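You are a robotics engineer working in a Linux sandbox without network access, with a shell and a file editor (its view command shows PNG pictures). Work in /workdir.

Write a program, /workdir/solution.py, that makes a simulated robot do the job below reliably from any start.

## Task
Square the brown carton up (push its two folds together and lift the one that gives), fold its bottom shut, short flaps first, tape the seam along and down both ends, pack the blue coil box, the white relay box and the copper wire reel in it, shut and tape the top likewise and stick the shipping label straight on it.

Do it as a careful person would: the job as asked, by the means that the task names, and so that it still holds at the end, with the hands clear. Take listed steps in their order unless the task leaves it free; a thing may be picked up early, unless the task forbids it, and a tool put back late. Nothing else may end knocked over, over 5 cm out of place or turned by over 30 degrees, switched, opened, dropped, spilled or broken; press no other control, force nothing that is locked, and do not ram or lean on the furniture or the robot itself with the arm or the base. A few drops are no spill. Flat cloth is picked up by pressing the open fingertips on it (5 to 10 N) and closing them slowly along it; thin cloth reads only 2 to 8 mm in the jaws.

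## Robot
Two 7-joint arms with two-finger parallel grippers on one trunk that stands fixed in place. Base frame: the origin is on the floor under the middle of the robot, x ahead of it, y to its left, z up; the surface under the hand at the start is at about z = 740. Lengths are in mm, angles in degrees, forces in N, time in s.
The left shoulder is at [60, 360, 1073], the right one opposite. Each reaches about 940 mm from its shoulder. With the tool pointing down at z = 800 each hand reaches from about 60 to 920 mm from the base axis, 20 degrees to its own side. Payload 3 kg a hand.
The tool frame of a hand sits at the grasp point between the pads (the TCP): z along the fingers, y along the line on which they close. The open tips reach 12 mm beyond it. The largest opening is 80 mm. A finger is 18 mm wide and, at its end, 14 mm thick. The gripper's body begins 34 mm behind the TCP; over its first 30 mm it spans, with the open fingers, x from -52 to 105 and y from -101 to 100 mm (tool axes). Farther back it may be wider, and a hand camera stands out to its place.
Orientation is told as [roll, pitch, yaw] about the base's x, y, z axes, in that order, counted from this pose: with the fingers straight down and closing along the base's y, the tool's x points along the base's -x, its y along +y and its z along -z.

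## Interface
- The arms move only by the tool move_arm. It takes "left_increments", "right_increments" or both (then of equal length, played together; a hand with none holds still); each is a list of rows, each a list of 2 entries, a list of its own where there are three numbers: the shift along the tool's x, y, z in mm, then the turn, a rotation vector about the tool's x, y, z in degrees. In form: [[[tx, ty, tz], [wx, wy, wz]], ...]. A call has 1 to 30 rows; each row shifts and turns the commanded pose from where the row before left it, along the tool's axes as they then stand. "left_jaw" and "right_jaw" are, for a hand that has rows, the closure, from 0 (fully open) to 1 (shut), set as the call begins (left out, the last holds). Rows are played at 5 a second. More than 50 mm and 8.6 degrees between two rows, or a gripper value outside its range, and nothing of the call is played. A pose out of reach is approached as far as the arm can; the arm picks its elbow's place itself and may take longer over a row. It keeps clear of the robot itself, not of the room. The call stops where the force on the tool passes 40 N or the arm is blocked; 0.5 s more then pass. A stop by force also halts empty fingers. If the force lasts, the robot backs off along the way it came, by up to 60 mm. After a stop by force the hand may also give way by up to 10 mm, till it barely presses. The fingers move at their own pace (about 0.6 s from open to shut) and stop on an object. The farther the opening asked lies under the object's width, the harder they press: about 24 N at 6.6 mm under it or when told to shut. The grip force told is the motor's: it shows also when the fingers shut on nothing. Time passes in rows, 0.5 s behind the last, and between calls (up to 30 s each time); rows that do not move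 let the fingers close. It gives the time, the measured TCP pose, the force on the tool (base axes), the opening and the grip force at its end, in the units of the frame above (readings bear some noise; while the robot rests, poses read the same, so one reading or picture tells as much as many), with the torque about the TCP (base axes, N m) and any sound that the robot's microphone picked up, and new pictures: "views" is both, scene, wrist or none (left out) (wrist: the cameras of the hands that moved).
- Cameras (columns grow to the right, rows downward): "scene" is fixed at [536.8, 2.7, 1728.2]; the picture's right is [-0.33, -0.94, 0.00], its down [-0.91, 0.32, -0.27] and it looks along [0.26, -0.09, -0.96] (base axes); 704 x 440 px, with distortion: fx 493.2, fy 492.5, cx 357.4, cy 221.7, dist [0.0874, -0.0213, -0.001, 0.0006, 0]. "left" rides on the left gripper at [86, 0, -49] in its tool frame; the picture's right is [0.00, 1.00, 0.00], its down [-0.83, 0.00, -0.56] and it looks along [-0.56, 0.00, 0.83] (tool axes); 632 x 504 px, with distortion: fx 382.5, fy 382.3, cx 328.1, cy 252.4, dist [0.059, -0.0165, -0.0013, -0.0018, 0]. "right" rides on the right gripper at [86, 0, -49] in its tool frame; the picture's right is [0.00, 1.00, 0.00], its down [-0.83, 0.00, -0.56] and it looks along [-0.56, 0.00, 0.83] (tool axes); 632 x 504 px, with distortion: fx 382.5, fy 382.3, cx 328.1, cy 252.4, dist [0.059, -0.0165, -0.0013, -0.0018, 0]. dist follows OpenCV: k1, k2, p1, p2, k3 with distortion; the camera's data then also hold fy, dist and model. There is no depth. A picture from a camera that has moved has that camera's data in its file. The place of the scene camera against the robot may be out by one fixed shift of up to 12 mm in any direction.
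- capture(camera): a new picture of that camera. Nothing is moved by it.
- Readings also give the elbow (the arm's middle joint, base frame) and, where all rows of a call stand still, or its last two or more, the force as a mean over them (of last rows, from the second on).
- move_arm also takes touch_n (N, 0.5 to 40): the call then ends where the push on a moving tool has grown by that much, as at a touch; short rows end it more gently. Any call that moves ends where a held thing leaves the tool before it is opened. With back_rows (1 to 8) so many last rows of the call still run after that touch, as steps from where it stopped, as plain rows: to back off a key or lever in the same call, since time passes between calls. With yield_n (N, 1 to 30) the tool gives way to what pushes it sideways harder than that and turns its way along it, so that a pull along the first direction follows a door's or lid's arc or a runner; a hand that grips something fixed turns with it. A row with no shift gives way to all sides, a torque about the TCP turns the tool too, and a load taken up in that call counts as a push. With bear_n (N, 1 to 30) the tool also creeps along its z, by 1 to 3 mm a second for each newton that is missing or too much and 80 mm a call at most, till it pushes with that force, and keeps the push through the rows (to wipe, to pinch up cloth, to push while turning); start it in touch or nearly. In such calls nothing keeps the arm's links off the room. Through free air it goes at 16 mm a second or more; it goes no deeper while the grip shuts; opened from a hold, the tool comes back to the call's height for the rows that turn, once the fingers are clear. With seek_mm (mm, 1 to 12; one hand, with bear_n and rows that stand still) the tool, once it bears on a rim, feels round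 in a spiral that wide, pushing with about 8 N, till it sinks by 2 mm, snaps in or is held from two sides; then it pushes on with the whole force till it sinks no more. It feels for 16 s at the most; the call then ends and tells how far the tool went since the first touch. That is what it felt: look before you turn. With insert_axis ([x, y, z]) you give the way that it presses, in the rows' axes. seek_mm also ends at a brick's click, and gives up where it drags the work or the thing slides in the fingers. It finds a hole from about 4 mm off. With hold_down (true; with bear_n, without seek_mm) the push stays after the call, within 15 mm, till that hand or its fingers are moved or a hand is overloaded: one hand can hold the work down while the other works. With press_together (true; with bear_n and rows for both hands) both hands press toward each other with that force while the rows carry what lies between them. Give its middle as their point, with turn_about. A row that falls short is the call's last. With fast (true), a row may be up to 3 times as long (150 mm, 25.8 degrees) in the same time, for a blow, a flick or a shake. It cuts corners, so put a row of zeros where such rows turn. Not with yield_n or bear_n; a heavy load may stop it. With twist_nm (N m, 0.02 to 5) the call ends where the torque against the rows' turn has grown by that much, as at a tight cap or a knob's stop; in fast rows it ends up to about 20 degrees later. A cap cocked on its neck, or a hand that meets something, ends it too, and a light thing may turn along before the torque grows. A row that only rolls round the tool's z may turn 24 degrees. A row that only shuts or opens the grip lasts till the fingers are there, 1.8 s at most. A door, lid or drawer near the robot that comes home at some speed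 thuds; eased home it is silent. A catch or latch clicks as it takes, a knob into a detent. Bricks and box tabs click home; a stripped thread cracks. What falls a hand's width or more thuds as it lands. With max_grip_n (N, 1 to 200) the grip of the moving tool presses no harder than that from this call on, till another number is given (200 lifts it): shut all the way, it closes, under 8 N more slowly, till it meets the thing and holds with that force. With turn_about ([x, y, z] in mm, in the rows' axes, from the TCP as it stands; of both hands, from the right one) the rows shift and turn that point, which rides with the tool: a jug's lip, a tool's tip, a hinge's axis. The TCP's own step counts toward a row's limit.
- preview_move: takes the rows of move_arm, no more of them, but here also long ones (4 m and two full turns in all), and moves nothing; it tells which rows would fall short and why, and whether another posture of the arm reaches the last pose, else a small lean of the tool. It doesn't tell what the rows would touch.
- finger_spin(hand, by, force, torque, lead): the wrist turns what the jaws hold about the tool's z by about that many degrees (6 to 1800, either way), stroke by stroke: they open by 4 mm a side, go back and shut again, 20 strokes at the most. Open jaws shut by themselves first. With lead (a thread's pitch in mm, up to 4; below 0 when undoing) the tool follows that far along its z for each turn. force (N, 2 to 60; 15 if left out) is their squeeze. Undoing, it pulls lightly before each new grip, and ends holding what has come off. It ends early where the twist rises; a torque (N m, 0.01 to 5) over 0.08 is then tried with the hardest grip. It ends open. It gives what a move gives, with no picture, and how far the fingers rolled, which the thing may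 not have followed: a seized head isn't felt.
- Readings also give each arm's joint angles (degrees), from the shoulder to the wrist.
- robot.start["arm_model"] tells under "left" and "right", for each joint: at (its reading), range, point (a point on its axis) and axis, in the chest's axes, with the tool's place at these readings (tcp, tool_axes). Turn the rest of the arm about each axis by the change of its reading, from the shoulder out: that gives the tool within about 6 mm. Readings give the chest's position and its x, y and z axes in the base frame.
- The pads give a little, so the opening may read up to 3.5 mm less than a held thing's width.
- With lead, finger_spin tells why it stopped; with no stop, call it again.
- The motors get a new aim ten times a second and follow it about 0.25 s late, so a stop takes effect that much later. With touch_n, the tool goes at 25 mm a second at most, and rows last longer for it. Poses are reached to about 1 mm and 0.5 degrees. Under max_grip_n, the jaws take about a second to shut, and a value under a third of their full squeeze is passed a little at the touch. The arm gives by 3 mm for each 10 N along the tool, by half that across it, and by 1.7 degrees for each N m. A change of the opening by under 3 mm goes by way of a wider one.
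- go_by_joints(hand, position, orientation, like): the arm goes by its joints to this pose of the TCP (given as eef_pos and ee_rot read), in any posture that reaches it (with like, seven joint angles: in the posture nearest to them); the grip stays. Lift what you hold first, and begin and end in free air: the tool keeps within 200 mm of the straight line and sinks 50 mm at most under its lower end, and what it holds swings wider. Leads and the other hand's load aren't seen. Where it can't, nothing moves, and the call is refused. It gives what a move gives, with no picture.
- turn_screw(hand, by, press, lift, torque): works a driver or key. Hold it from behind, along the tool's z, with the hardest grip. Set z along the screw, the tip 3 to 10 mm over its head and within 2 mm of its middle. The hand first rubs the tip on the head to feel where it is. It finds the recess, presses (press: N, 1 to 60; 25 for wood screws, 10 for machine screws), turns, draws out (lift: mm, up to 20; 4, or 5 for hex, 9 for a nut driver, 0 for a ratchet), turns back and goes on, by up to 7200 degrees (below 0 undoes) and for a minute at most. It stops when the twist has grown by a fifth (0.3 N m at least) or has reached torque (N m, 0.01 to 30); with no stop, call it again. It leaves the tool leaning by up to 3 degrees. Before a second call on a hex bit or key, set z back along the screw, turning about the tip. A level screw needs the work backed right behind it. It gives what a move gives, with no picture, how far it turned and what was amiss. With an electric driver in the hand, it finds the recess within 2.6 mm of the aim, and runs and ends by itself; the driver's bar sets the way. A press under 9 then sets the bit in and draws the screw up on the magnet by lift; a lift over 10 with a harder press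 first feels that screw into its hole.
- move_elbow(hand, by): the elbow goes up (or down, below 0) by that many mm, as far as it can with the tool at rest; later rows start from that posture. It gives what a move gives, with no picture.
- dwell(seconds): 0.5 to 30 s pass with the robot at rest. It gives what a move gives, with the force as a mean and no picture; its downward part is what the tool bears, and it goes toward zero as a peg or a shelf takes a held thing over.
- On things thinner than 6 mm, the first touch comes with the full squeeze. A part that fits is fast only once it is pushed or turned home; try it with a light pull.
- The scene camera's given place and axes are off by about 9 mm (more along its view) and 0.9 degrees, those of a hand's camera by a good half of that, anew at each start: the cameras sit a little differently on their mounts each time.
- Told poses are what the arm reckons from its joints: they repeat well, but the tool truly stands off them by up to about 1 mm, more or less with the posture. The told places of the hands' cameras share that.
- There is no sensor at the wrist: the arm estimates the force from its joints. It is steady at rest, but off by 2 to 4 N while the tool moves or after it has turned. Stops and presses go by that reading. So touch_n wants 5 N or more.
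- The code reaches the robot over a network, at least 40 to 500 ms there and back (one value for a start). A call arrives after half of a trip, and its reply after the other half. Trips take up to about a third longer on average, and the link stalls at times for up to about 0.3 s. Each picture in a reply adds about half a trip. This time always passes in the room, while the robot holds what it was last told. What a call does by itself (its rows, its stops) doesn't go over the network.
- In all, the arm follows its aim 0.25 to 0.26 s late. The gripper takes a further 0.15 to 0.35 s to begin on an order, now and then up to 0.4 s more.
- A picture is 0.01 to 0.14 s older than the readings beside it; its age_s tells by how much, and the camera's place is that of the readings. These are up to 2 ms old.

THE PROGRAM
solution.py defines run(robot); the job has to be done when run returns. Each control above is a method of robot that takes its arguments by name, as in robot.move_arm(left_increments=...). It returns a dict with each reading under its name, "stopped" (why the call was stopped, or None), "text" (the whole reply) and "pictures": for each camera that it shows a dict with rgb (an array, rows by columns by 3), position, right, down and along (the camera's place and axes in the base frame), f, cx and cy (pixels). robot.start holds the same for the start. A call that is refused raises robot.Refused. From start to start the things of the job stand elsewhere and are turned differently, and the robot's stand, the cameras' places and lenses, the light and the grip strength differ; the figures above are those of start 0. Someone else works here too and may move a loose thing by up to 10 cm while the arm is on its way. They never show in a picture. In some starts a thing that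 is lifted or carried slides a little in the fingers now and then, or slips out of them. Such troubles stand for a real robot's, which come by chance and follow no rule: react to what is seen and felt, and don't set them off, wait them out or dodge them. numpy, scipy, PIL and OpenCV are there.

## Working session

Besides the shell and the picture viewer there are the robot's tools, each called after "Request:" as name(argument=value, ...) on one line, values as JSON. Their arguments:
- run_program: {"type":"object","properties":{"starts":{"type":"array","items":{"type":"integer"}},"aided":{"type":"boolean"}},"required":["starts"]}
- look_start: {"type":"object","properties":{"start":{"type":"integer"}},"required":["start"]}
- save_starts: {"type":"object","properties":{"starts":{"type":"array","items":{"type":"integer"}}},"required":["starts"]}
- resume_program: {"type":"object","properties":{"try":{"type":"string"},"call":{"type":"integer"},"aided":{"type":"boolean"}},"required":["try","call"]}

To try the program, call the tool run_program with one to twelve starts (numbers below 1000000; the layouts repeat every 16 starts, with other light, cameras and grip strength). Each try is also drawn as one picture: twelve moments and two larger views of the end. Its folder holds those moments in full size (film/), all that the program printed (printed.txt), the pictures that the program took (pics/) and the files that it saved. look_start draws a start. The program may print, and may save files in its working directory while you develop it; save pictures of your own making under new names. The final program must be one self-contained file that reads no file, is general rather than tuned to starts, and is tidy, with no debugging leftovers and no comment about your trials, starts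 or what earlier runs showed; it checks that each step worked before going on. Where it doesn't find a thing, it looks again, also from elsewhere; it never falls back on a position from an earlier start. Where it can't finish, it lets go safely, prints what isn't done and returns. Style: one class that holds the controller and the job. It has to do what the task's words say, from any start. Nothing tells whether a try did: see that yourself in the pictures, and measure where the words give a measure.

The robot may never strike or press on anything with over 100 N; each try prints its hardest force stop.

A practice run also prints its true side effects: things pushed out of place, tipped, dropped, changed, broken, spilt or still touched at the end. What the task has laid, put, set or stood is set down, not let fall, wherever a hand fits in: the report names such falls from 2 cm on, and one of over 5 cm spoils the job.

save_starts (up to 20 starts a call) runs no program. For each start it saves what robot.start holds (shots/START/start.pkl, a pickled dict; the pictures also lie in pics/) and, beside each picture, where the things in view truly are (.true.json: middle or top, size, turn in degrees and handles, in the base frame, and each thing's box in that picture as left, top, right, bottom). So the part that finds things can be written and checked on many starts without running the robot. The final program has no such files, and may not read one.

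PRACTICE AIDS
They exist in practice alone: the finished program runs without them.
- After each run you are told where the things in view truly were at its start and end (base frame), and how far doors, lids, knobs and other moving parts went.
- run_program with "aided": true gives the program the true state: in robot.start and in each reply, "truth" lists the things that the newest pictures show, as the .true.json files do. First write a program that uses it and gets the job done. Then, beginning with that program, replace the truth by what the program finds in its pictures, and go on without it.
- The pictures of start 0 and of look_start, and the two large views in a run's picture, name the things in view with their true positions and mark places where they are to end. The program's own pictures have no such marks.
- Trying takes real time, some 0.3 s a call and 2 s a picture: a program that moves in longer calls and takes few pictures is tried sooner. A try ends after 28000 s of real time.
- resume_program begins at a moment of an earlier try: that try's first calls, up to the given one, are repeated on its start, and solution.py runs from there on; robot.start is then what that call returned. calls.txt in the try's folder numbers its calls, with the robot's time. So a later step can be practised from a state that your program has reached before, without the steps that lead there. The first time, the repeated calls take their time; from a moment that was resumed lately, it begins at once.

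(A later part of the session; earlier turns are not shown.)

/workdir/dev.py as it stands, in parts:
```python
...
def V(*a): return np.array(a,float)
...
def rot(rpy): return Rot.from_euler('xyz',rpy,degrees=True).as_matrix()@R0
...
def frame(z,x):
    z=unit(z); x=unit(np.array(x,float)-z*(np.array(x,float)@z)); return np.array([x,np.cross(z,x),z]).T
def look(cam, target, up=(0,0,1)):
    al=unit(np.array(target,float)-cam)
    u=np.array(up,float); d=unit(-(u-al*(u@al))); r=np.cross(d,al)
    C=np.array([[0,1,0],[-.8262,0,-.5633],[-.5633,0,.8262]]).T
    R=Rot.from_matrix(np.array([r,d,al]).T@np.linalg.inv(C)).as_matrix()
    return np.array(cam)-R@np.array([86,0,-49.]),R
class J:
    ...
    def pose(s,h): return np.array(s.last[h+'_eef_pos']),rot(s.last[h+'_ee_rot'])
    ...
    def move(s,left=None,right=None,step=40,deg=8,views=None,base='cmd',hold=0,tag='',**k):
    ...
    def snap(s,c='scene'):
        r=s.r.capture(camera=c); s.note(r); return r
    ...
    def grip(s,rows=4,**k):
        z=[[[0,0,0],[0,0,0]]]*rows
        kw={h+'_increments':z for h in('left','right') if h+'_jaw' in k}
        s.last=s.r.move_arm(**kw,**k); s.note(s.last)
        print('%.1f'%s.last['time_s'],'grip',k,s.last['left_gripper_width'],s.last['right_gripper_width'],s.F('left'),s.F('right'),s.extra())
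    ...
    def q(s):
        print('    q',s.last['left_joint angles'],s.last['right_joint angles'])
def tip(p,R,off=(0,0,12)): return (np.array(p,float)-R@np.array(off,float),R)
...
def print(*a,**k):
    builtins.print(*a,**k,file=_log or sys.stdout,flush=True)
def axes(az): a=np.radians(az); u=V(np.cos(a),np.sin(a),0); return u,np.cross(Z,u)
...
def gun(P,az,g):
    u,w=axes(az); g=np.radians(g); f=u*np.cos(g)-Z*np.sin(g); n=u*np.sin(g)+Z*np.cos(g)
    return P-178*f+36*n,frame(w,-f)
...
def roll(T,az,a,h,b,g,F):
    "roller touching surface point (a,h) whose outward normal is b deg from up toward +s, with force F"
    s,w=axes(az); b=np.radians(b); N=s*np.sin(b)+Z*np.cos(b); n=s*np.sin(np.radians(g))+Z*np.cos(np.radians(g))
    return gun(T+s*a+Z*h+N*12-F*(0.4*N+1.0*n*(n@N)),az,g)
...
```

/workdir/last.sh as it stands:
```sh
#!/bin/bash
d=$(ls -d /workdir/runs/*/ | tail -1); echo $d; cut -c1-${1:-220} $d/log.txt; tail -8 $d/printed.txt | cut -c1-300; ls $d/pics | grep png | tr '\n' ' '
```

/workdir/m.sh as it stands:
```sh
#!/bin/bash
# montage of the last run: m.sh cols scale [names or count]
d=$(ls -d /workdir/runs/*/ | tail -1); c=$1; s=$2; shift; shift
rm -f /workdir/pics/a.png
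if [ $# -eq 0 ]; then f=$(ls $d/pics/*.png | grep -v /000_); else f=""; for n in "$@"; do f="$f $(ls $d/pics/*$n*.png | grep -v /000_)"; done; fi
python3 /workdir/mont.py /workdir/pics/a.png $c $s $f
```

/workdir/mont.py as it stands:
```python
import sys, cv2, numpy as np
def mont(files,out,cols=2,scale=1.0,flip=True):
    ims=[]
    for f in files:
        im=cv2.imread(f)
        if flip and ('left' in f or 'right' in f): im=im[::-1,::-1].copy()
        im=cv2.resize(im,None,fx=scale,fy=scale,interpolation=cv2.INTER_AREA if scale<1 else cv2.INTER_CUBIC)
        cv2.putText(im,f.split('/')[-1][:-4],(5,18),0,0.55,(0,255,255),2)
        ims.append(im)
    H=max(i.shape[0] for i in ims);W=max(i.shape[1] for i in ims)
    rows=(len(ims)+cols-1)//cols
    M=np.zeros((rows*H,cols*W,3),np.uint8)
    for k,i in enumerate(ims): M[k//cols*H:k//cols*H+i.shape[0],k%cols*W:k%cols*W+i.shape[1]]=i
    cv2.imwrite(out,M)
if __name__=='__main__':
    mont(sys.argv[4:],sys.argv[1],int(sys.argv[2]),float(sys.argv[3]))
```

Request:
resume_program(try="040_start9", call=243)

```text
start 9: the program ran to its end; ended at 569 s after 22 calls; force stops 0; side effects: none; picture: runs/041_start9/film.png
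truly, at the start (base frame, mm): brown carton middle [694.0, -136.0, 742.0], turned -81.0 degrees; blue coil box middle [724.0, 60.0, 758.0], turned -120.0 degrees; brown carton inside top [650.0, -143.0, 818.0], turned -81.0 degrees; white relay box middle [668.0, 259.0, 757.0], turned 141.0 degrees; copper wire reel middle [762.0, 212.0, 760.0], turned -32.0 degrees; shipping label middle [864.0, 142.0, 815.0], turned -114.0 degrees; brown carton left bottom flap middle [604.0, -115.0, 748.0], turned to 0.0 degrees (shut 90.0, open 0.0); brown carton front bottom flap middle [606.0, -150.0, 742.0], turned to 0.0 degrees (shut 90.0, open 0.0); brown carton back bottom flap middle [629.0, -298.0, 751.0], turned to 0.0 degrees (shut 90.0, open 0.0); brown carton left wall middle [688.0, -101.0, 748.0], turned to 2.0 degrees (shut 90.0, open 0.0); masking tape middle [790.0, 355.0, 752.0], turned -90.0 degrees; brown carton back wall middle [717.0, -284.0, 751.0], turned to 178.0 degrees (shut 90.0, open 0.0); label feeder middle [894.0, 129.0, 777.0], turned -114.0 degrees; brown carton left top flap middle [772.0, -88.0, 748.0], turned to 0.0 degrees (shut 90.0, open 0.0); brown carton front top flap middle [781.0, -122.0, 742.0], turned to 0.0 degrees (shut 90.0, open 0.0); brown carton back top flap middle [805.0, -270.0, 751.0], turned to 0.0 degrees (shut 90.0, open 0.0)
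truly, at the end (base frame, mm): brown carton middle [657.0, -192.0, 792.0], turned 150.0 degrees; shipping label middle [864.0, 142.0, 815.0], turned -114.0 degrees; brown carton right top flap middle [629.0, -86.0, 839.0], turned to 90.0 degrees (shut 90.0, open 0.0); brown carton back top flap middle [709.0, -89.0, 843.0], turned to 90.3 degrees (shut 90.0, open 0.0); brown carton right wall middle [596.0, -68.0, 792.0], turned to 87.4 degrees (shut 90.0, open 0.0); masking tape middle [790.0, 355.0, 752.0], turned -90.0 degrees; brown carton back wall middle [728.0, -56.0, 792.0], turned to 92.6 degrees (shut 90.0, open 0.0); red tape gun middle [760.0, -507.0, 769.0], turned -8.0 degrees; label feeder middle [894.0, 129.0, 777.0], turned -114.0 degrees; brown carton right bottom flap middle [629.0, -86.0, 745.0], turned to 89.7 degrees (shut 90.0, open 0.0); brown carton front top flap middle [676.0, -159.0, 843.0], turned to 90.3 degrees (shut 90.0, open 0.0); brown carton left top flap middle [756.0, -162.0, 839.0], turned to 90.0 degrees (shut 90.0, open 0.0)
truly, parts that move: brown carton left bottom flap turns from 90 (shut) to 0 (open) degrees: 0 at the start, 0 to 0 on the way, 0 at the end; brown carton front bottom flap turns from 90 (shut) to 0 (open) degrees: 0 at the start, 0 to 90 on the way, 90 at the end; brown carton back bottom flap turns from 90 (shut) to 0 (open) degrees: 0 at the start, 0 to 0 on the way, 0 at the end; brown carton left wall turns from 90 (shut) to 0 (open) degrees: 2 at the start, 2 to 87.5 on the way, 87.4 at the end; brown carton back wall turns from 90 (shut) to 0 (open) degrees: 178 at the start, 92.5 to 178 on the way, 92.6 at the end; brown carton left top flap turns from 90 (shut) to 0 (open) degrees: 0 at the start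, 0 to 90 on the way, 90 at the end; brown carton front top flap turns from 90 (shut) to 0 (open) degrees: 0 at the start, 0 to 90.3 on the way, 90.3 at the end; brown carton back top flap turns from 90 (shut) to 0 (open) degrees: 0 at the start, 0 to 90.3 on the way, 90.3 at the end
```

```bash
cd /workdir; ./last.sh 150; tail -1 $(ls -d runs/*/ | tail -1)/calls.txt; d=$(ls -d runs/*/ | tail -1); python3 - $d <<'EOF'
import cv2,glob,sys
d=sys.argv[1]; g=lambda n: cv2.imread(sorted(glob.glob(d+'pics/*%s.png'%n))[-1])
cv2.imwrite('pics/a.png',cv2.hconcat([g('right')[:,:450],g('left')[:,100:520],cv2.resize(g('scene')[180:370,280:450],(450,504),interpolation=cv2.INTER_CUBIC)]))
EOF
```

```text
/workdir/runs/041_start9/
517.2  l at [693.1 -64.1 899.4] err [ 0.5  0.8 -0.3] 0.8 F [-1.2 -1.5 -1.5] w 39.6  
518.8  l at [692.6 -63.1 859.9] err [-0.   1.8  7.2] 0.4 F [-7.1 -1.  14.5] w 38.9  
524.5  r at [ 506.3  -10.7 1003.6] err [ 0.1  0.6 -0. ] 0.3 F [0.6 0.2 5. ] w 22.6  {'heard': 'rip, rip, rip'}
    Fs,Fw,Fz [1.4 0.7 4.8] Tw -0.30
527.1  r at [481.6   5.6 990.3] err [-1.2  2.1  0.6] 0.6 F [-2.4  1.6  7.6] w 21.8  
    Fs,Fw,Fz [-3.  -0.4  7.5] Tw -0.08
530.6  r at [482.5   4.4 913.2] err [-1.   1.4 -2. ] 1.4 F [-1.9  0.5 -0.4] w 22.2  {'heard': 'rip'}
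    Fs,Fw,Fz [-1.7 -0.2  0.1] Tw 0.52
    q [-9.2, 84.5, 71.5, 60.1, -32.3, 69.9, -86.9] [-19.2, 28.6, 48.0, 144.0, 146.2, 65.3, -57.4]
532.2  r at [488.1   0.8 919.4] err [-1.4  1.6 -1.1] 0.9 F [-5.9  3.6  1.5] w 22.2  
    Fs,Fw,Fz [-6.7 -0.2  1.4] Tw 0.37
533.8  r at [492.7  -2.3 924.7] err [-3.7  2.8 -1.1] 1.3 F [-8.6  4.4  3. ] w 22.6  
    Fs,Fw,Fz [-9.7 -1.1  3. ] Tw 0.50
535.5  r at [498.5  -5.2 930.3] err [-5.1  4.5 -0.4] 1.2 F [-12.4   6.7   6.2] w 22.6  
    Fs,Fw,Fz [-14.1  -0.9   6.4] Tw 0.63
537.1  r at [505.7  -8.5 936.3] err [-5.2  5.8  1.2] 1.5 F [-13.3   7.4   9.6] w 23.3  
    Fs,Fw,Fz [-15.4  -0.8   9.9] Tw 0.64
538.8  r at [513.9 -13.4 943.9] err [-7.1  7.3  3.7] 1.5 F [-17.5   9.9  16.7] w 23.7  
    Fs,Fw,Fz [-19.9  -1.2  17.7] Tw 0.57
540.4  r at [526.1 -21.1 947.6] err [-5.3  6.1  3.1] 1.4 F [-15.9   7.   16. ] w 24.1  
    Fs,Fw,Fz [-17.3  -2.6  16.3] Tw 0.61
543.6  r at [473.5   9.2 956.2] err [-0.1 -0.1 -0.7] 0.1 F [1.3 0.  0.8] w 22.6  
    Fs,Fw,Fz [1.1 0.6 0.7] Tw 0.11
551.2  l at [ 602.3  200.  1052.8] err [2.3 0.  2.8] 0.9 F [ 0.2  2.2 -0.6] w 39.6  
551.2  r at [ 719.4 -519.5  798.3] err [-0.4 -1.  -0.7] 0.4 F [ 0.2 -0.1 -3.5] w 21.8  
    q [-54.3, 15.1, 75.0, 115.2, -16.8, 62.7, 28.2] [-35.9, 47.7, 25.6, 94.4, -27.6, 44.4, 10.6]
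552.7  r at [ 719.3 -519.3  769.8] err [-0.5 -0.8  0.8] 0.8 F [0.5 0.3 7.2] w 21.8  
554.7 grip {'right_jaw': 0.25} 39.6 59.9 [ 1.6  0.3 -2.2] [1.6 0.3 2.3] 
556.4  r at [ 719.3 -519.   967.5] err [-0.5 -0.5 -1.5] 0.2 F [0.3 2.  0.8] w 59.9  
560.0  r at [ 789.7 -226.3  904.2] err [ 0.  -1.4 -1.8] 0.3 F [3.  2.6 3. ] w 59.9  
563.6  r at [ 519.4 -559.9 1049.7] err [-0.6  0.1 -0.3] 0.4 F [1.2 0.8 2.1] w 59.9  
566.6  l at [564.4 -46.  899.6] err [0.7 1.6 1.9] 0.9 F [ 0.3 -0.8 -2.6] w 39.6  
568.9  l at [ 603.   199.5 1053.3] err [ 3.  -0.5  3.3] 0.8 F [ 0.9  0.6 -1.2] w 39.6  
316_scene.png 335_right.png 337_left.png 340_scene.png 265 569.0 s capture
```

View /workdir/pics/a.png

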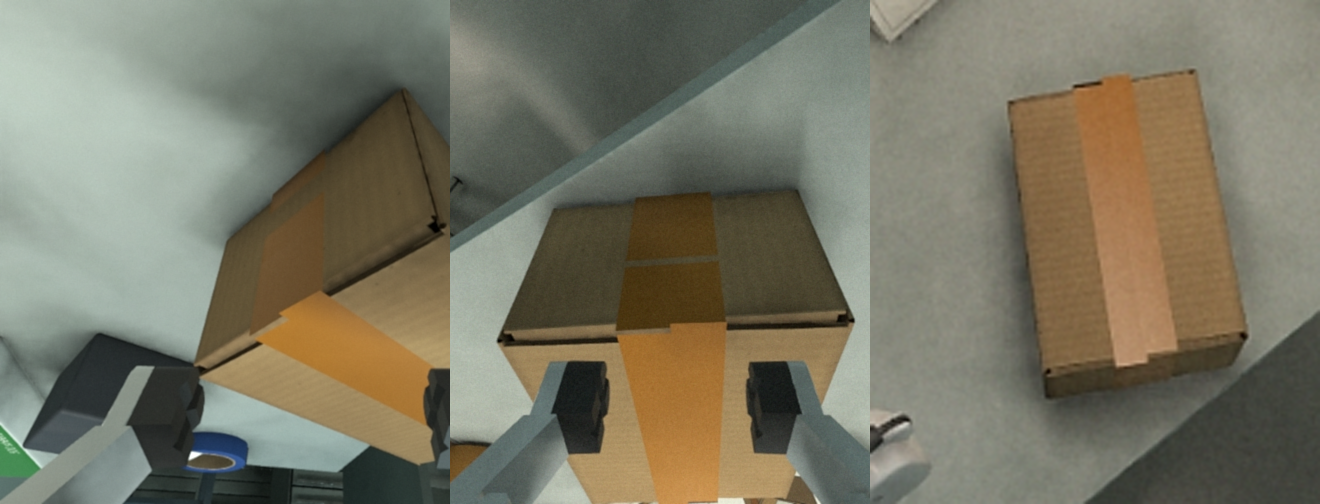

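```bash
cd /workdir; grep -h heard runs/039_start9/log.txt runs/031_start9/log.txt| sed "s/^\([0-9.]*\).*\('heard': '[^']*'\).*/\1 \2/"; grep -c heard runs/033_start9/log.txt; cat > solution.py <<'EOF'
import sys; sys.path.insert(0,'/workdir')
from dev import *
from dev import print
def run(robot):
    j=J(robot); az=-32.3; s,w=axes(az); T=V(680.5,-121.5,844.75)
    j.cmd['right']=roll(T,az,-113.5,0,-90,40,6)
    def go(pts,**k):
        j.move(right=[roll(T,az,*p) for p in pts],step=8,deg=4,hold=3,**k)
        F=np.array(j.last.get('right_mean force',[0,0,0])); print('    ',pts[-1],V(F@s,F@w,F[2]),'Tw %.2f'%(np.array(j.last['right_wrist_torque'])@w))
    for h in(-20,-40,-58,-75): go([(-113.5,h,-90,36,8)])
    for a in(-130,-150,-190): go([(a,-75,-90,36,0)])
    j.snap(); j.snap('right')
    for a,h in((-190,-30),(-190,30),(-190,120)): go([(a,h,-90,36,0)])
    j.snap()
    j.move(right=gun(T-s*100-w*300+Z*120,az,48)); j.snap()
    j.move(left=[(j.pose('left')[0]+Z*60,j.pose('left')[1]),look(T-s*230+Z*90,T-s*113-Z*40,up=-Z)],views='wrist')
EOF
grep ' 527\.' runs/041_start9/calls.txt
```

```text
488.7 'heard': 'rip'
492.0 'heard': 'rip, snap, rip'
503.3 'heard': 'rip'
508.4 'heard': 'rip, rip'
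245.7 'heard': 'rip, rip, rip'
250.9 'heard': 'rip'
0
247 527.1 s move_arm
```

Request:
resume_program(try="041_start9", call=247)

```text
start 9: the program ran to its end; ended at 554 s after 16 calls; force stops 0; side effects: sp gun is still touched; picture: runs/042_start9/film.png
truly, at the start (base frame, mm): brown carton middle [694.0, -136.0, 742.0], turned -81.0 degrees; blue coil box middle [724.0, 60.0, 758.0], turned -120.0 degrees; brown carton inside top [650.0, -143.0, 818.0], turned -81.0 degrees; white relay box middle [668.0, 259.0, 757.0], turned 141.0 degrees; copper wire reel middle [762.0, 212.0, 760.0], turned -32.0 degrees; shipping label middle [864.0, 142.0, 815.0], turned -114.0 degrees; brown carton left bottom flap middle [604.0, -115.0, 748.0], turned to 0.0 degrees (shut 90.0, open 0.0); brown carton front bottom flap middle [606.0, -150.0, 742.0], turned to 0.0 degrees (shut 90.0, open 0.0); brown carton back bottom flap middle [629.0, -298.0, 751.0], turned to 0.0 degrees (shut 90.0, open 0.0); brown carton left wall middle [688.0, -101.0, 748.0], turned to 2.0 degrees (shut 90.0, open 0.0); masking tape middle [790.0, 355.0, 752.0], turned -90.0 degrees; brown carton back wall middle [717.0, -284.0, 751.0], turned to 178.0 degrees (shut 90.0, open 0.0); label feeder middle [894.0, 129.0, 777.0], turned -114.0 degrees; brown carton left top flap middle [772.0, -88.0, 748.0], turned to 0.0 degrees (shut 90.0, open 0.0); brown carton front top flap middle [781.0, -122.0, 742.0], turned to 0.0 degrees (shut 90.0, open 0.0); brown carton back top flap middle [805.0, -270.0, 751.0], turned to 0.0 degrees (shut 90.0, open 0.0)
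truly, at the end (base frame, mm): brown carton middle [643.0, -188.0, 792.0], turned 148.0 degrees; shipping label middle [864.0, 142.0, 815.0], turned -114.0 degrees; red tape gun middle [410.0, -176.0, 1071.0], turned -32.0 degrees; brown carton right top flap middle [621.0, -81.0, 839.0], turned to 90.0 degrees (shut 90.0, open 0.0); brown carton right wall middle [588.0, -62.0, 792.0], turned to 87.5 degrees (shut 90.0, open 0.0); brown carton back top flap middle [700.0, -87.0, 843.0], turned to 90.3 degrees (shut 90.0, open 0.0); brown carton front top flap middle [664.0, -156.0, 843.0], turned to 90.2 degrees (shut 90.0, open 0.0); brown carton back wall middle [720.0, -55.0, 792.0], turned to 92.5 degrees (shut 90.0, open 0.0); brown carton left top flap middle [743.0, -163.0, 839.0], turned to 90.0 degrees (shut 90.0, open 0.0); brown carton left wall middle [776.0, -182.0, 792.0], turned to 87.5 degrees (shut 90.0, open 0.0); label feeder middle [894.0, 129.0, 777.0], turned -114.0 degrees
truly, parts that move: brown carton left bottom flap turns from 90 (shut) to 0 (open) degrees: 0 at the start, 0 to 0 on the way, 0 at the end; brown carton front bottom flap turns from 90 (shut) to 0 (open) degrees: 0 at the start, 0 to 0 on the way, 0 at the end; brown carton back bottom flap turns from 90 (shut) to 0 (open) degrees: 0 at the start, 0 to 0 on the way, 0 at the end; brown carton left wall turns from 90 (shut) to 0 (open) degrees: 2 at the start, 2 to 87.5 on the way, 87.5 at the end; brown carton back wall turns from 90 (shut) to 0 (open) degrees: 178 at the start, 92.5 to 178 on the way, 92.5 at the end; brown carton left top flap turns from 90 (shut) to 0 (open) degrees: 0 at the start, 0 to 90 on the way, 90 at the end; brown carton front top flap turns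 from 90 (shut) to 0 (open) degrees: 0 at the start, 0 to 90.3 on the way, 90.2 at the end; brown carton back top flap turns from 90 (shut) to 0 (open) degrees: 0 at the start, 0 to 90.3 on the way, 90.3 at the end
```

```bash
cd /workdir; ./last.sh 150; d=$(ls -d runs/*/ | tail -1); python3 - $d <<'EOF'
import cv2,glob,sys
d=sys.argv[1]; g=lambda n,k=-1: cv2.imread(sorted(glob.glob(d+'pics/*%s.png'%n))[k])
cv2.imwrite('pics/a.png',cv2.hconcat([g('right'),g('left')[:,100:520],cv2.resize(g('scene')[200:440,250:470],(450,504),interpolation=cv2.INTER_CUBIC)]))
EOF
```

```text
/workdir/runs/042_start9/
529.1  r at [474.8   8.7 960.5] err [-0.8  0.7 -1.8] 1.6 F [-2.2  3.2  2.1] w 22.6  {'heard': 'rip'}
     (-113.5, -20, -90, 36, 8) [-3.2  1.1  1.9] Tw 0.42
531.0  r at [475.    9.1 941. ] err [-0.6  1.1 -1.3] 1.6 F [-3.1  0.4  0.1] w 22.6  
     (-113.5, -40, -90, 36, 8) [-2.5 -1.2 -0. ] Tw 0.50
532.8  r at [475.   9. 923.] err [-0.6  1.  -1.3] 1.6 F [-1.   1.7 -0.2] w 22.6  
     (-113.5, -58, -90, 36, 8) [-1.9  1.   0.1] Tw 0.51
534.7  r at [475.    8.4 906.2] err [-0.6  0.4 -1.1] 1.7 F [-1.9  3.   0.5] w 22.6  
     (-113.5, -75, -90, 36, 8) [-3.2  1.4  0.6] Tw 0.55
536.5  r at [456.6  20.3 903.1] err [-0.   0.3 -0.4] 0.2 F [1.8 0.1 0.6] w 22.6  
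     (-130, -75, -90, 36, 0) [ 0.4  1.  -0.1] Tw 0.16
538.3  r at [439.9  30.9 902.8] err [ 0.2  0.2 -0.7] 0.2 F [ 1.1 -0.7  0.2] w 22.6  
     (-150, -75, -90, 36, 0) [0.5 0.2 0.2] Tw 0.07
540.8  r at [406.3  52.9 903. ] err [ 0.4  0.8 -0.5] 0.2 F [ 1.4  0.1 -0.7] w 22.6  {'heard': 'snap'}
     (-190, -75, -90, 36, 0) [ 1.1  0.6 -0.8] Tw 0.25
543.7  r at [405.9  52.7 947.9] err [-0.   0.6 -0.6] 0.2 F [0.9 0.6 0.6] w 22.6  
     (-190, -30, -90, 36, 0) [0.4 0.9 0.4] Tw 0.13
546.5  r at [ 405.8   52.4 1008.4] err [-0.1  0.3 -0.1] 0.2 F [ 0.6 -1.1  0.2] w 22.6  
     (-190, 30, -90, 36, 0) [ 0.8 -0.3 -0.3] Tw 0.08
548.0  r at [ 406.5   52.6 1025.1] err [  0.6   0.5 -73.4] 0.2 F [ 1.5 -0.3 -0.6] w 22.6  {'right hand out of reach, approached as far as the arm can'
     (-190, 120, -90, 36, 0) [0. 0. 0.] Tw 0.17
550.0  r at [ 375.2 -154.9 1085.3] err [ 17.6 117.4 -35.8] 4.4 F [1.  1.4 0.7] w 22.6  {'right hand out of reach, approached as far as the arm can': "
553.8  l at [564.  -48.8 891.6] err [ 0.3 -1.2 -6.1] 0.5 F [ 0.8 -0.3 -1.4] w 39.6  
330_scene.png 331_right.png 335_scene.png 337_scene.png 338_left.png 
```

View /workdir/pics/a.png

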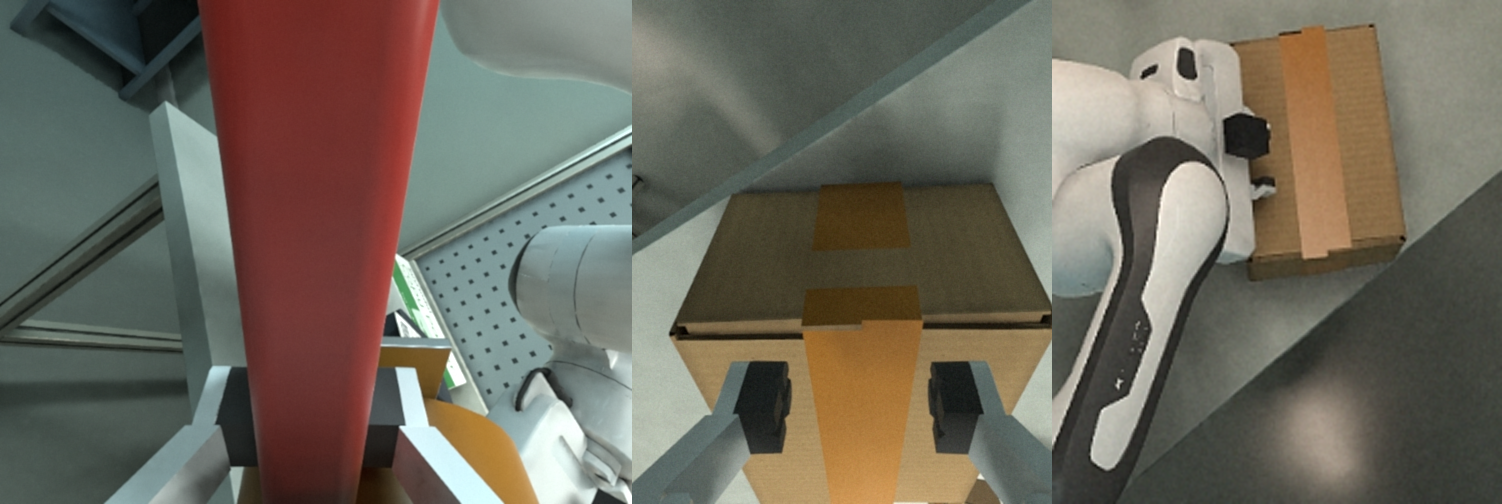

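```bash
cd /workdir
cat > solution.py <<'EOF'
import sys; sys.path.insert(0,'/workdir')
from dev import *
from dev import print
def run(robot):
    j=J(robot); az=-32.3; s,w=axes(az); T=V(680.5,-121.5,844.75)
    j.cmd['right']=roll(T,az,-113.5,0,-90,40,6)
    def go(pts,**k):
        j.move(right=[roll(T,az,*p) for p in pts],step=8,deg=4,hold=3,**k)
        F=np.array(j.last.get('right_mean force',[0,0,0])); print('    ',pts[-1],V(F@s,F@w,F[2]),'Tw %.2f'%(np.array(j.last['right_wrist_torque'])@w))
    go([(-113.5,-12,-90,36,9),(-113.5,-25,-90,34,16)])
    for h in(-45,-62): go([(-113.5,h,-90,34,16)])
    for g in(40,44,48,52):
        go([(-113.5,-62,-90,g,12)])
        if 'snap' in str(j.last.get('heard')): break
    for a in(-130,-160,-200): go([(a,-62,-90,g,0)])
    j.move(right=gun(T-s*130-w*250+Z*20,az,48))
    j.move(left=[(j.pose('left')[0]+Z*60,j.pose('left')[1]),look(T-s*230+Z*90,T-s*113-Z*40,up=-Z)],views='wrist')
EOF
```

```text
(no output)
```

Request:
resume_program(try="041_start9", call=247)

```text
start 9: the program ran to its end; ended at 550 s after 10 calls; force stops 0; side effects: sp gun is still touched; picture: runs/043_start9/film.png
truly, at the start (base frame, mm): brown carton middle [694.0, -136.0, 742.0], turned -81.0 degrees; blue coil box middle [724.0, 60.0, 758.0], turned -120.0 degrees; brown carton inside top [650.0, -143.0, 818.0], turned -81.0 degrees; white relay box middle [668.0, 259.0, 757.0], turned 141.0 degrees; copper wire reel middle [762.0, 212.0, 760.0], turned -32.0 degrees; shipping label middle [864.0, 142.0, 815.0], turned -114.0 degrees; brown carton left bottom flap middle [604.0, -115.0, 748.0], turned to 0.0 degrees (shut 90.0, open 0.0); brown carton front bottom flap middle [606.0, -150.0, 742.0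], turned to 0.0 degrees (shut 90.0, open 0.0); brown carton back bottom flap middle [629.0, -298.0, 751.0], turned to 0.0 degrees (shut 90.0, open 0.0); brown carton left wall middle [688.0, -101.0, 748.0], turned to 2.0 degrees (shut 90.0, open 0.0); masking tape middle [790.0, 355.0, 752.0], turned -90.0 degrees; brown carton back wall middle [717.0, -284.0, 751.0], turned to 178.0 degrees (shut 90.0, open 0.0); label feeder middle [894.0, 129.0, 777.0], turned -114.0 degrees; brown carton left top flap middle [772.0, -88.0, 748.0], turned to 0.0 degrees (shut 90.0, open 0.0); brown carton front top flap middle [781.0, -122.0, 742.0], turned to 0.0 degrees (shut 90.0, open 0.0); brown carton back top flap middle [805.0, -270.0, 751.0], turned to 0.0 degrees (shut 90.0, open 0.0)
truly, at the end (base frame, mm): brown carton middle [644.0, -188.0, 792.0], turned 148.0 degrees; shipping label middle [864.0, 142.0, 815.0], turned -114.0 degrees; red tape gun middle [396.0, -218.0, 996.0], turned -32.0 degrees; brown carton right top flap middle [621.0, -81.0, 839.0], turned to 90.0 degrees (shut 90.0, open 0.0); brown carton right wall middle [588.0, -62.0, 792.0], turned to 87.5 degrees (shut 90.0, open 0.0); brown carton back top flap middle [700.0, -88.0, 843.0], turned to 90.3 degrees (shut 90.0, open 0.0); brown carton front top flap middle [664.0, -156.0, 843.0], turned to 90.2 degrees (shut 90.0, open 0.0); brown carton back wall middle [721.0, -55.0, 792.0], turned to 92.5 degrees (shut 90.0, open 0.0); brown carton left top flap middle [744.0, -163.0, 839.0], turned to 90.0 degrees (shut 90.0, open 0.0); brown carton left wall middle [777.0, -182.0, 792.0], turned to 87.5 degrees (shut 90.0, open 0.0); label feeder middle [894.0, 129.0, 777.0], turned -114.0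 degrees
truly, parts that move: brown carton left bottom flap turns from 90 (shut) to 0 (open) degrees: 0 at the start, 0 to 0 on the way, 0 at the end; brown carton front bottom flap turns from 90 (shut) to 0 (open) degrees: 0 at the start, 0 to 0 on the way, 0 at the end; brown carton back bottom flap turns from 90 (shut) to 0 (open) degrees: 0 at the start, 0 to 0 on the way, 0 at the end; brown carton left wall turns from 90 (shut) to 0 (open) degrees: 2 at the start, 2 to 87.5 on the way, 87.5 at the end; brown carton back wall turns from 90 (shut) to 0 (open) degrees: 178 at the start, 92.5 to 178 on the way, 92.5 at the end; brown carton left top flap turns from 90 (shut) to 0 (open) degrees: 0 at the start, 0 to 90 on the way, 90 at the end; brown carton front top flap turns from 90 (shut) to 0 (open) degrees: 0 at the start, 0 to 90.3 on the way, 90.2 at the end; brown carton back top flap turns from 90 (shut) to 0 (open) degrees: 0 at the start, 0 to 90.3 on the way, 90.3 at the end
```

```bash
cd /workdir; ./last.sh 130; d=$(ls -d runs/*/ | tail -1); python3 - $d <<'EOF'
import cv2,glob,sys
d=sys.argv[1]; g=lambda n,k=-1: cv2.imread(sorted(glob.glob(d+'pics/*%s.png'%n))[k])
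cv2.imwrite('pics/a.png',g('left')[400:130:-1,560:100:-1])
EOF
```

```text
/workdir/runs/043_start9/
529.3  r at [475.    8.9 954.7] err [-1.3  1.3 -1.8] 1.9 F [-3.8  4.2  0.7] w 22.9  {'heard': 'rip'}
     (-113.5, -25, -90, 34, 16) [-5.   1.4  1. ] Tw 0.54
531.2  r at [475.    8.7 934.6] err [-1.3  1.1 -1.9] 1.7 F [-2.3  2.6  0.7] w 22.9  {'heard': 'rip'}
     (-113.5, -45, -90, 34, 16) [-3.9 -0.1  0.8] Tw 0.68
533.0  r at [475.2   8.5 918. ] err [-1.1  0.9 -1.5] 1.6 F [-1.4  2.1  0.8] w 22.9  {'heard': 'snap, rip'}
     (-113.5, -62, -90, 34, 16) [-2.7  1.1  0.8] Tw 0.64
534.9  r at [487.1   1.3 929.9] err [ 0.1  0.5 -0.8] 1.2 F [-0.7  0.7 -0.5] w 22.9  
     (-113.5, -62, -90, 40, 12) [-1.2  0.2 -0.3] Tw 0.37
536.5  r at [495.6  -4.6 937.2] err [-0.7  0.4 -1.1] 1.3 F [-1.4  2.6 -0.3] w 22.9  {'heard': 'snap'}
     (-113.5, -62, -90, 44, 12) [-2.9  1.2 -0.8] Tw 0.46
538.5  r at [473.9  10.1 932.2] err [ 0.5  0.7 -0.1] 0.4 F [ 1.3 -0.4  0.5] w 22.9  
     (-130, -62, -90, 44, 0) [ 1.2 -0.1  0.7] Tw 0.08
540.6  r at [448.8  25.9 931.8] err [ 0.8  0.4 -0.5] 0.4 F [ 1.1 -1.2 -1. ] w 22.9  
     (-160, -62, -90, 44, 0) [ 1.6 -0.8 -0.8] Tw 0.21
542.8  r at [414.6  47.2 932.3] err [0.4 0.4 0. ] 0.4 F [ 2.2  0.3 -0.2] w 22.9  
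     (-200, -62, -90, 44, 0) [1.6 1.3 0. ] Tw 0.20
546.1  r at [ 362.3 -198.1 1016.2] err [ 3.3 15.9 -4.9] 0.6 F [ 0.4  0.1 -0.1] w 22.9  {'right hand out of reach, approached as fa
549.7  l at [563.8 -48.4 891.5] err [ 0.1 -0.8 -6.2] 0.6 F [ 1.2  0.5 -1.2] w 39.6  
332_left.png 
```

View /workdir/pics/a.png

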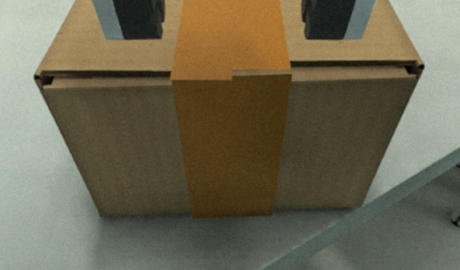

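```bash
cd /workdir; sed -i 's/go(\[(-113.5,-12,-90,36,9),(-113.5,-25,-90,34,16)\])/go([(-113.5,-8,-90,38,12),(-113.5,-18,-90,36,19)])/; s/for h in(-45,-62): go(\[(-113.5,h,-90,34,16)\])/for h in(-38,): go([(-113.5,h,-90,36,19)])/; s/go(\[(-113.5,-62,-90,g,12)\])/go([(-113.5,-38,-90,g,16)])/; s/for a in(-130,-160,-200): go(\[(a,-62,-90,g,0)\])/go([(-150,-45,-90,g,0)])/' solution.py
```

```text
(no output)
```

Request:
resume_program(try="041_start9", call=247)

```text
start 9: the program ran to its end; ended at 544 s after 7 calls; force stops 0; side effects: sp gun is still touched; picture: runs/044_start9/film.png
truly, at the start (base frame, mm): brown carton middle [694.0, -136.0, 742.0], turned -81.0 degrees; blue coil box middle [724.0, 60.0, 758.0], turned -120.0 degrees; brown carton inside top [650.0, -143.0, 818.0], turned -81.0 degrees; white relay box middle [668.0, 259.0, 757.0], turned 141.0 degrees; copper wire reel middle [762.0, 212.0, 760.0], turned -32.0 degrees; shipping label middle [864.0, 142.0, 815.0], turned -114.0 degrees; brown carton left bottom flap middle [604.0, -115.0, 748.0], turned to 0.0 degrees (shut 90.0, open 0.0); brown carton front bottom flap middle [606.0, -150.0, 742.0], turned to 0.0 degrees (shut 90.0, open 0.0); brown carton back bottom flap middle [629.0, -298.0, 751.0], turned to 0.0 degrees (shut 90.0, open 0.0); brown carton left wall middle [688.0, -101.0, 748.0], turned to 2.0 degrees (shut 90.0, open 0.0); masking tape middle [790.0, 355.0, 752.0], turned -90.0 degrees; brown carton back wall middle [717.0, -284.0, 751.0], turned to 178.0 degrees (shut 90.0, open 0.0); label feeder middle [894.0, 129.0, 777.0], turned -114.0 degrees; brown carton left top flap middle [772.0, -88.0, 748.0], turned to 0.0 degrees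 (shut 90.0, open 0.0); brown carton front top flap middle [781.0, -122.0, 742.0], turned to 0.0 degrees (shut 90.0, open 0.0); brown carton back top flap middle [805.0, -270.0, 751.0], turned to 0.0 degrees (shut 90.0, open 0.0)
truly, at the end (base frame, mm): brown carton middle [645.0, -189.0, 792.0], turned 148.0 degrees; shipping label middle [864.0, 142.0, 815.0], turned -114.0 degrees; red tape gun middle [395.0, -225.0, 999.0], turned -32.0 degrees; brown carton right top flap middle [622.0, -81.0, 839.0], turned to 90.0 degrees (shut 90.0, open 0.0); brown carton right wall middle [589.0, -62.0, 792.0], turned to 87.4 degrees (shut 90.0, open 0.0); brown carton back top flap middle [701.0, -88.0, 843.0], turned to 90.3 degrees (shut 90.0, open 0.0); brown carton front top flap middle [666.0, -156.0, 843.0], turned to 90.3 degrees (shut 90.0, open 0.0); brown carton right bottom flap middle [622.0, -81.0, 745.0], turned to 89.7 degrees (shut 90.0, open 0.0); brown carton back wall middle [722.0, -55.0, 792.0], turned to 92.6 degrees (shut 90.0, open 0.0); brown carton left top flap middle [745.0, -163.0, 839.0], turned to 90.0 degrees (shut 90.0, open 0.0); brown carton left wall middle [778.0, -182.0, 792.0], turned to 87.4 degrees (shut 90.0, open 0.0); label feeder middle [894.0, 129.0, 777.0], turned -114.0 degrees
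truly, parts that move: brown carton left bottom flap turns from 90 (shut) to 0 (open) degrees: 0 at the start, 0 to 0 on the way, 0 at the end; brown carton front bottom flap turns from 90 (shut) to 0 (open) degrees: 0 at the start, 0 to 0 on the way, 0 at the end; brown carton back bottom flap turns from 90 (shut) to 0 (open) degrees: 0 at the start, 0 to 0 on the way, 0 at the end; brown carton left wall turns from 90 (shut) to 0 (open) degrees: 2 at the start, 2 to 87.4 on the way, 87.4 at the end; brown carton back wall turns from 90 (shut) to 0 (open) degrees: 178 at the start, 92.5 to 178 on the way, 92.6 at the end; brown carton left top flap turns from 90 (shut) to 0 (open) degrees: 0 at the start, 0 to 90 on the way, 90 at the end; brown carton front top flap turns from 90 (shut) to 0 (open) degrees: 0 at the start, 0 to 90.3 on the way, 90.3 at the end; brown carton back top flap turns from 90 (shut) to 0 (open) degrees: 0 at the start, 0 to 90.3 on the way, 90.3 at the end
```

```bash
cd /workdir; ./last.sh 130; d=$(ls -d runs/*/ | tail -1); python3 - $d <<'EOF'
import cv2,glob,sys
d=sys.argv[1]; g=lambda n,k=-1: cv2.imread(sorted(glob.glob(d+'pics/*%s.png'%n))[k])
cv2.imwrite('pics/a.png',g('left')[400:130:-1,560:100:-1])
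EOF
```

```text
/workdir/runs/044_start9/
529.1  r at [481.3   4.6 968.1] err [-1.3  1.  -1.4] 1.8 F [-3.2  2.8  0.3] w 22.9  {'heard': 'rip'}
     (-113.5, -18, -90, 36, 19) [-3.7  0.7  0.3] Tw 0.58
531.0  r at [481.4   4.9 947.9] err [-1.2  1.3 -1.6] 1.8 F [-3.3  0.3 -0.7] w 22.9  
     (-113.5, -38, -90, 36, 19) [-2.6 -0.9 -0.7] Tw 0.61
532.6  r at [489.2  -0.  955.4] err [-0.5  0.9 -1.2] 1.4 F [-2.1  1.8 -1. ] w 22.9  {'heard': 'rip'}
     (-113.5, -38, -90, 40, 16) [-2.6  0.4 -0.8] Tw 0.50
534.3  r at [498.8  -6.  963.6] err [-0.5  0.9 -0.7] 1.7 F [-2.9  3.6 -1.7] w 23.3  {'heard': 'snap'}
     (-113.5, -38, -90, 44, 16) [-4.3  0.6 -1.1] Tw 0.61
536.9  r at [456.9  20.7 948.7] err [ 0.4  0.6 -0.6] 0.2 F [ 2.  -0.3  0.2] w 23.3  
     (-150, -45, -90, 44, 0) [1.9 1.  0.5] Tw 0.11
540.1  r at [ 362.6 -205.5 1018.4] err [ 3.6  8.5 -2.7] 0.6 F [-0.1  1.1 -1.4] w 22.9  {'right hand out of reach, approached as fa
543.7  l at [563.2 -48.  891.4] err [-0.5 -0.4 -6.3] 0.8 F [ 0.7  0.4 -1.9] w 39.6  
329_left.png 
```

View /workdir/pics/a.png

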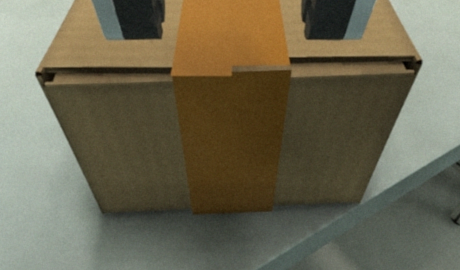

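```bash
cd /workdir
cat > solution.py <<'EOF'
import sys; sys.path.insert(0,'/workdir')
from dev import *
from dev import print
def run(robot):
    j=J(robot); j.snap(); t=j.truth['shipping label']; print(t)
    d,_=axes(t['yaw']-90); L=V(*t['centre']); left=np.cross(d,Z)
    def H(d,t): t=np.radians(t); return frame(-d*np.cos(t)-Z*np.sin(t),np.cross(d,Z))
    R=H(d,45); P=L+d*32
    j.move(left=[tip(P+d*45+Z*80,R),tip(P+d*45,R)],left_jaw=1-44/80,views='wrist'); j.q()
    j.move(left=tip(P,R),step=12,views='wrist')
    j.grip(left_jaw=1,views='wrist')
    for a,h in((0,10),(0,30),(0,70),(0,130)):
        j.move(left=tip(P+d*a+Z*h,R),step=10,hold=2,views='both'); print([ (t['centre'],t['yaw'],t['tilt']) for t in j.last.get('truth') or [] if 'label' in t['name']])
EOF
```

```text
(no output)
```

Request:
resume_program(try="041_start9", call=265, aided=true)

```text
start 9: the program ran to its end; ended at 585 s after 8 calls; force stops 0; side effects: sp label is still touched; picture: runs/045_start9/film.png
truly, at the start (base frame, mm): brown carton middle [694.0, -136.0, 742.0], turned -81.0 degrees; blue coil box middle [724.0, 60.0, 758.0], turned -120.0 degrees; brown carton inside top [650.0, -143.0, 818.0], turned -81.0 degrees; white relay box middle [668.0, 259.0, 757.0], turned 141.0 degrees; copper wire reel middle [762.0, 212.0, 760.0], turned -32.0 degrees; shipping label middle [864.0, 142.0, 815.0], turned -114.0 degrees; brown carton left bottom flap middle [604.0, -115.0, 748.0], turned to 0.0 degrees (shut 90.0, open 0.0); brown carton front bottom flap middle [606.0, -150.0, 742.0], turned to 0.0 degrees (shut 90.0, open 0.0); brown carton back bottom flap middle [629.0, -298.0, 751.0], turned to 0.0 degrees (shut 90.0, open 0.0);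 brown carton left wall middle [688.0, -101.0, 748.0], turned to 2.0 degrees (shut 90.0, open 0.0); masking tape middle [790.0, 355.0, 752.0], turned -90.0 degrees; brown carton back wall middle [717.0, -284.0, 751.0], turned to 178.0 degrees (shut 90.0, open 0.0); label feeder middle [894.0, 129.0, 777.0], turned -114.0 degrees; brown carton left top flap middle [772.0, -88.0, 748.0], turned to 0.0 degrees (shut 90.0, open 0.0); brown carton front top flap middle [781.0, -122.0, 742.0], turned to 0.0 degrees (shut 90.0, open 0.0); brown carton back top flap middle [805.0, -270.0, 751.0], turned to 0.0 degrees (shut 90.0, open 0.0)
truly, at the end (base frame, mm): brown carton middle [657.0, -192.0, 792.0], turned 150.0 degrees; shipping label middle [852.0, 146.0, 919.0], turned -114.0 degrees; label feeder middle [894.0, 129.0, 777.0], turned -114.0 degrees; brown carton back wall middle [728.0, -56.0, 792.0], turned to 92.6 degrees (shut 90.0, open 0.0); brown carton back top flap middle [709.0, -89.0, 843.0], turned to 90.3 degrees (shut 90.0, open 0.0); brown carton right top flap middle [629.0, -86.0, 839.0], turned to 90.0 degrees (shut 90.0, open 0.0); ream of paper middle [1105.0, 240.0, 766.0], turned -87.0 degrees; brown carton left top flap middle [756.0, -162.0, 839.0], turned to 90.0 degrees (shut 90.0, open 0.0); brown carton right wall middle [596.0, -68.0, 792.0], turned to 87.4 degrees (shut 90.0, open 0.0); brown carton front top flap middle [676.0, -159.0, 843.0], turned to 90.3 degrees (shut 90.0, open 0.0); brown carton left wall middle [790.0, -180.0, 792.0], turned to 87.4 degrees (shut 90.0, open 0.0); red tape gun middle [760.0, -507.0, 769.0], turned -8.0 degrees; brown carton front bottom flap middle [676.0, -159.0, 742.0], turned to 90.0 degrees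 (shut 90.0, open 0.0)
truly, parts that move: brown carton left bottom flap turns from 90 (shut) to 0 (open) degrees: 0 at the start, 0 to 0 on the way, 0 at the end; brown carton front bottom flap turns from 90 (shut) to 0 (open) degrees: 0 at the start, 0 to 90 on the way, 90 at the end; brown carton back bottom flap turns from 90 (shut) to 0 (open) degrees: 0 at the start, 0 to 0 on the way, 0 at the end; brown carton left wall turns from 90 (shut) to 0 (open) degrees: 2 at the start, 2 to 87.4 on the way, 87.4 at the end; brown carton back wall turns from 90 (shut) to 0 (open) degrees: 178 at the start, 92.5 to 178 on the way, 92.6 at the end; brown carton left top flap turns from 90 (shut) to 0 (open) degrees: 0 at the start, 0 to 90 on the way, 90 at the end; brown carton front top flap turns from 90 (shut) to 0 (open) degrees: 0 at the start, 0 to 90.3 on the way, 90.3 at the end; brown carton back top flap turns from 90 (shut) to 0 (open) degrees: 0 at the start, 0 to 90.3 on the way, 90.3 at the end
```

```bash
cd /workdir; ./last.sh 150; ./m.sh 4 0.55 left
```

```text
/workdir/runs/045_start9/
{'name': 'shipping label', 'centre': [864.0, 142.0, 815.0], 'size': [64.0, 100.0, 0.0], 'yaw': -114.0, 'tilt': 0, 'foot_top_z': [814.0, 816.0]}
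574.1  l at [785.9 177.9 823.9] err [-0.   1.1  0.4] 0.5 F [-3.7 -1.3 -0.3] w 43.7  
    q [-27.4, 63.4, 42.3, 89.0, -112.3, 9.7, -22.6] [-81.5, -12.1, 56.1, 129.5, 11.8, 57.6, -32.1]
575.6  l at [827.5 159.2 823.9] err [0.5 0.7 0.4] 0.4 F [-1.9 -1.7 -1.2] w 43.7  
577.7 grip {'left_jaw': 1, 'views': 'wrist'} 0.7 59.9 [-0.6 -2.7 12.3] [1.8 0.5 1.6] 
579.0  l at [827.3 159.1 835.2] err [0.3 0.6 1.7] 0.4 F [-3.3 -2.1  2.2] w 0.4  
[([859.0, 144.0, 835.0], -114.0, 38), ([894.0, 129.0, 777.0], -114.0, 0)]
580.7  l at [827.4 159.2 854.4] err [0.4 0.7 0.9] 0.5 F [-4.2 -2.3  0. ] w 0.4  
[([864.0, 142.0, 837.0], -114.0, 23), ([894.0, 129.0, 777.0], -114.0, 0)]
582.7  l at [827.1 159.  894.5] err [0.1 0.5 1. ] 0.5 F [-2.3 -0.1 -0.9] w 0.4  
[([853.0, 146.0, 860.0], -114.0, 52), ([894.0, 129.0, 777.0], -114.0, 0)]
585.1  l at [826.5 158.9 954.5] err [-0.5  0.4  1. ] 0.4 F [-3.4 -2.4 -1.7] w 0.4  
[([852.0, 146.0, 919.0], -114.0, 53), ([894.0, 129.0, 777.0], -114.0, 0)]
342_scene.png 343_scene.png 344_left.png 345_left.png 346_left.png 347_left.png 347_scene.png 348_left.png 348_scene.png 349_left.png 349_scene.png 350_left.png 350_scene.png 
```

View /workdir/pics/a.png

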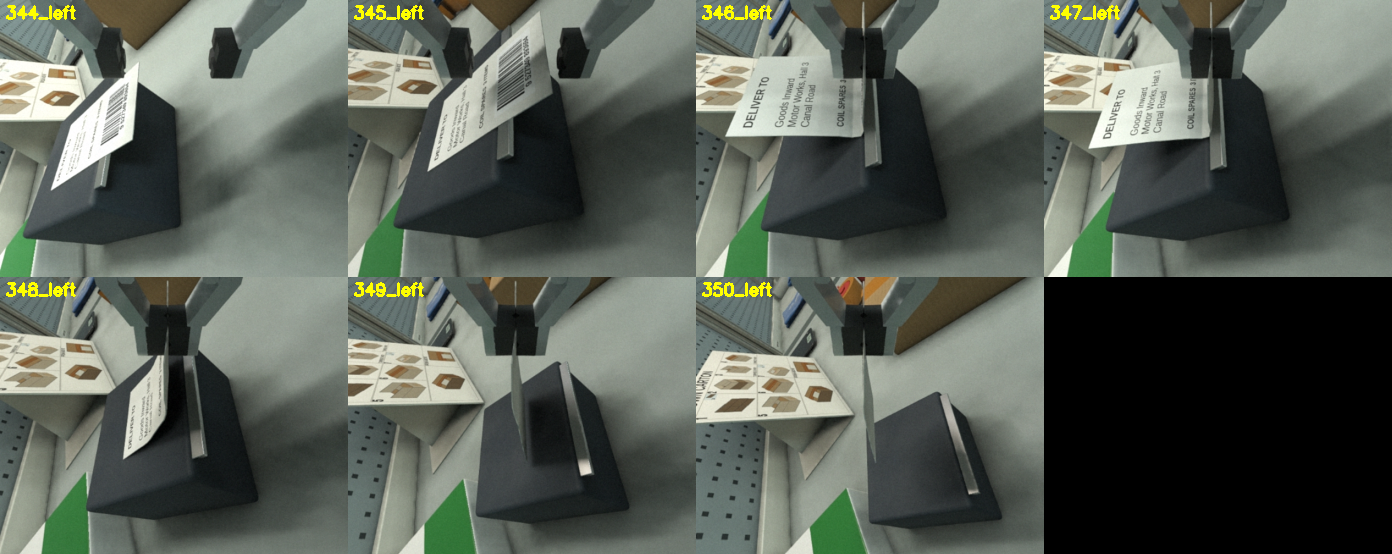

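```bash
cd /workdir
tail -1 runs/045_start9/calls.txt; cat > solution.py <<'EOF'
import sys; sys.path.insert(0,'/workdir')
from dev import *
from dev import print
def run(robot):
    j=J(robot); T=V(692.5,-124,844.75); s,w=axes(-30)
    def H(d,t): t=np.radians(t); return frame(-d*np.cos(t)-Z*np.sin(t),np.cross(d,Z))
    def lab(): print('   ',[(V(*t['centre'])-T)@np.array([s,w,Z]).T for t in j.last.get('truth') or [] if t['name']=='shipping label'],[(t['yaw'],t['tilt']) for t in j.last.get('truth') or [] if t['name']=='shipping label'])
    R=H(-s,45); E=T+w*38+s*25
    def A(b,k=0): b=np.radians(b); return tip(E-s*82*np.cos(b)+Z*(82*np.sin(b)+k),R)
    j.move(left=[A(53,50),A(53,8)],step=30,views='both'); lab(); j.q()
    j.move(left=[A(53,-2),A(45,-2),A(35,-2)],step=8,hold=1,views='both'); lab()
    j.move(left=[A(25,-2),A(15,-1),A(9)],step=8,hold=1,views='both'); lab(); j.q()
    Rr=frame(-Z*np.cos(.35)-s*np.sin(.35),s)
    def D(a,h): return tip(T+w*38+s*a+Z*h,Rr,(9,0,12))
    j.move(right=[D(10,100),D(10,25)],right_jaw=1-16/80,views='wrist'); j.q()
    j.move(right=D(10,-4),step=8,hold=2,views='both'); lab()
    j.move(left=A(9,6),left_jaw=1-14/80,hold=4,views='both'); lab()
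    p,_=j.cmd['left']
    j.move(left=(p-s*15,R),step=5,views='both'); lab()
    j.move(left=(p-s*40,R),step=8,views='both'); lab()
    j.move(left=(p-s*60+Z*80+w*100,R),views='scene'); lab()
    for a in(-15,-40,-65):
        j.move(right=[D(a+25,15),D(a,15),D(a,-4)],step=10,hold=2)
    j.move(right=[D(-65,30),D(-65,110)],views='both'); lab()
    j.move(right=(V(520,-560,1050),rot([0,0,0])),left=(V(600,200,1050),rot([0,0,0])),views='scene'); lab()
EOF
```

```text
273 585.1 s move_arm
```

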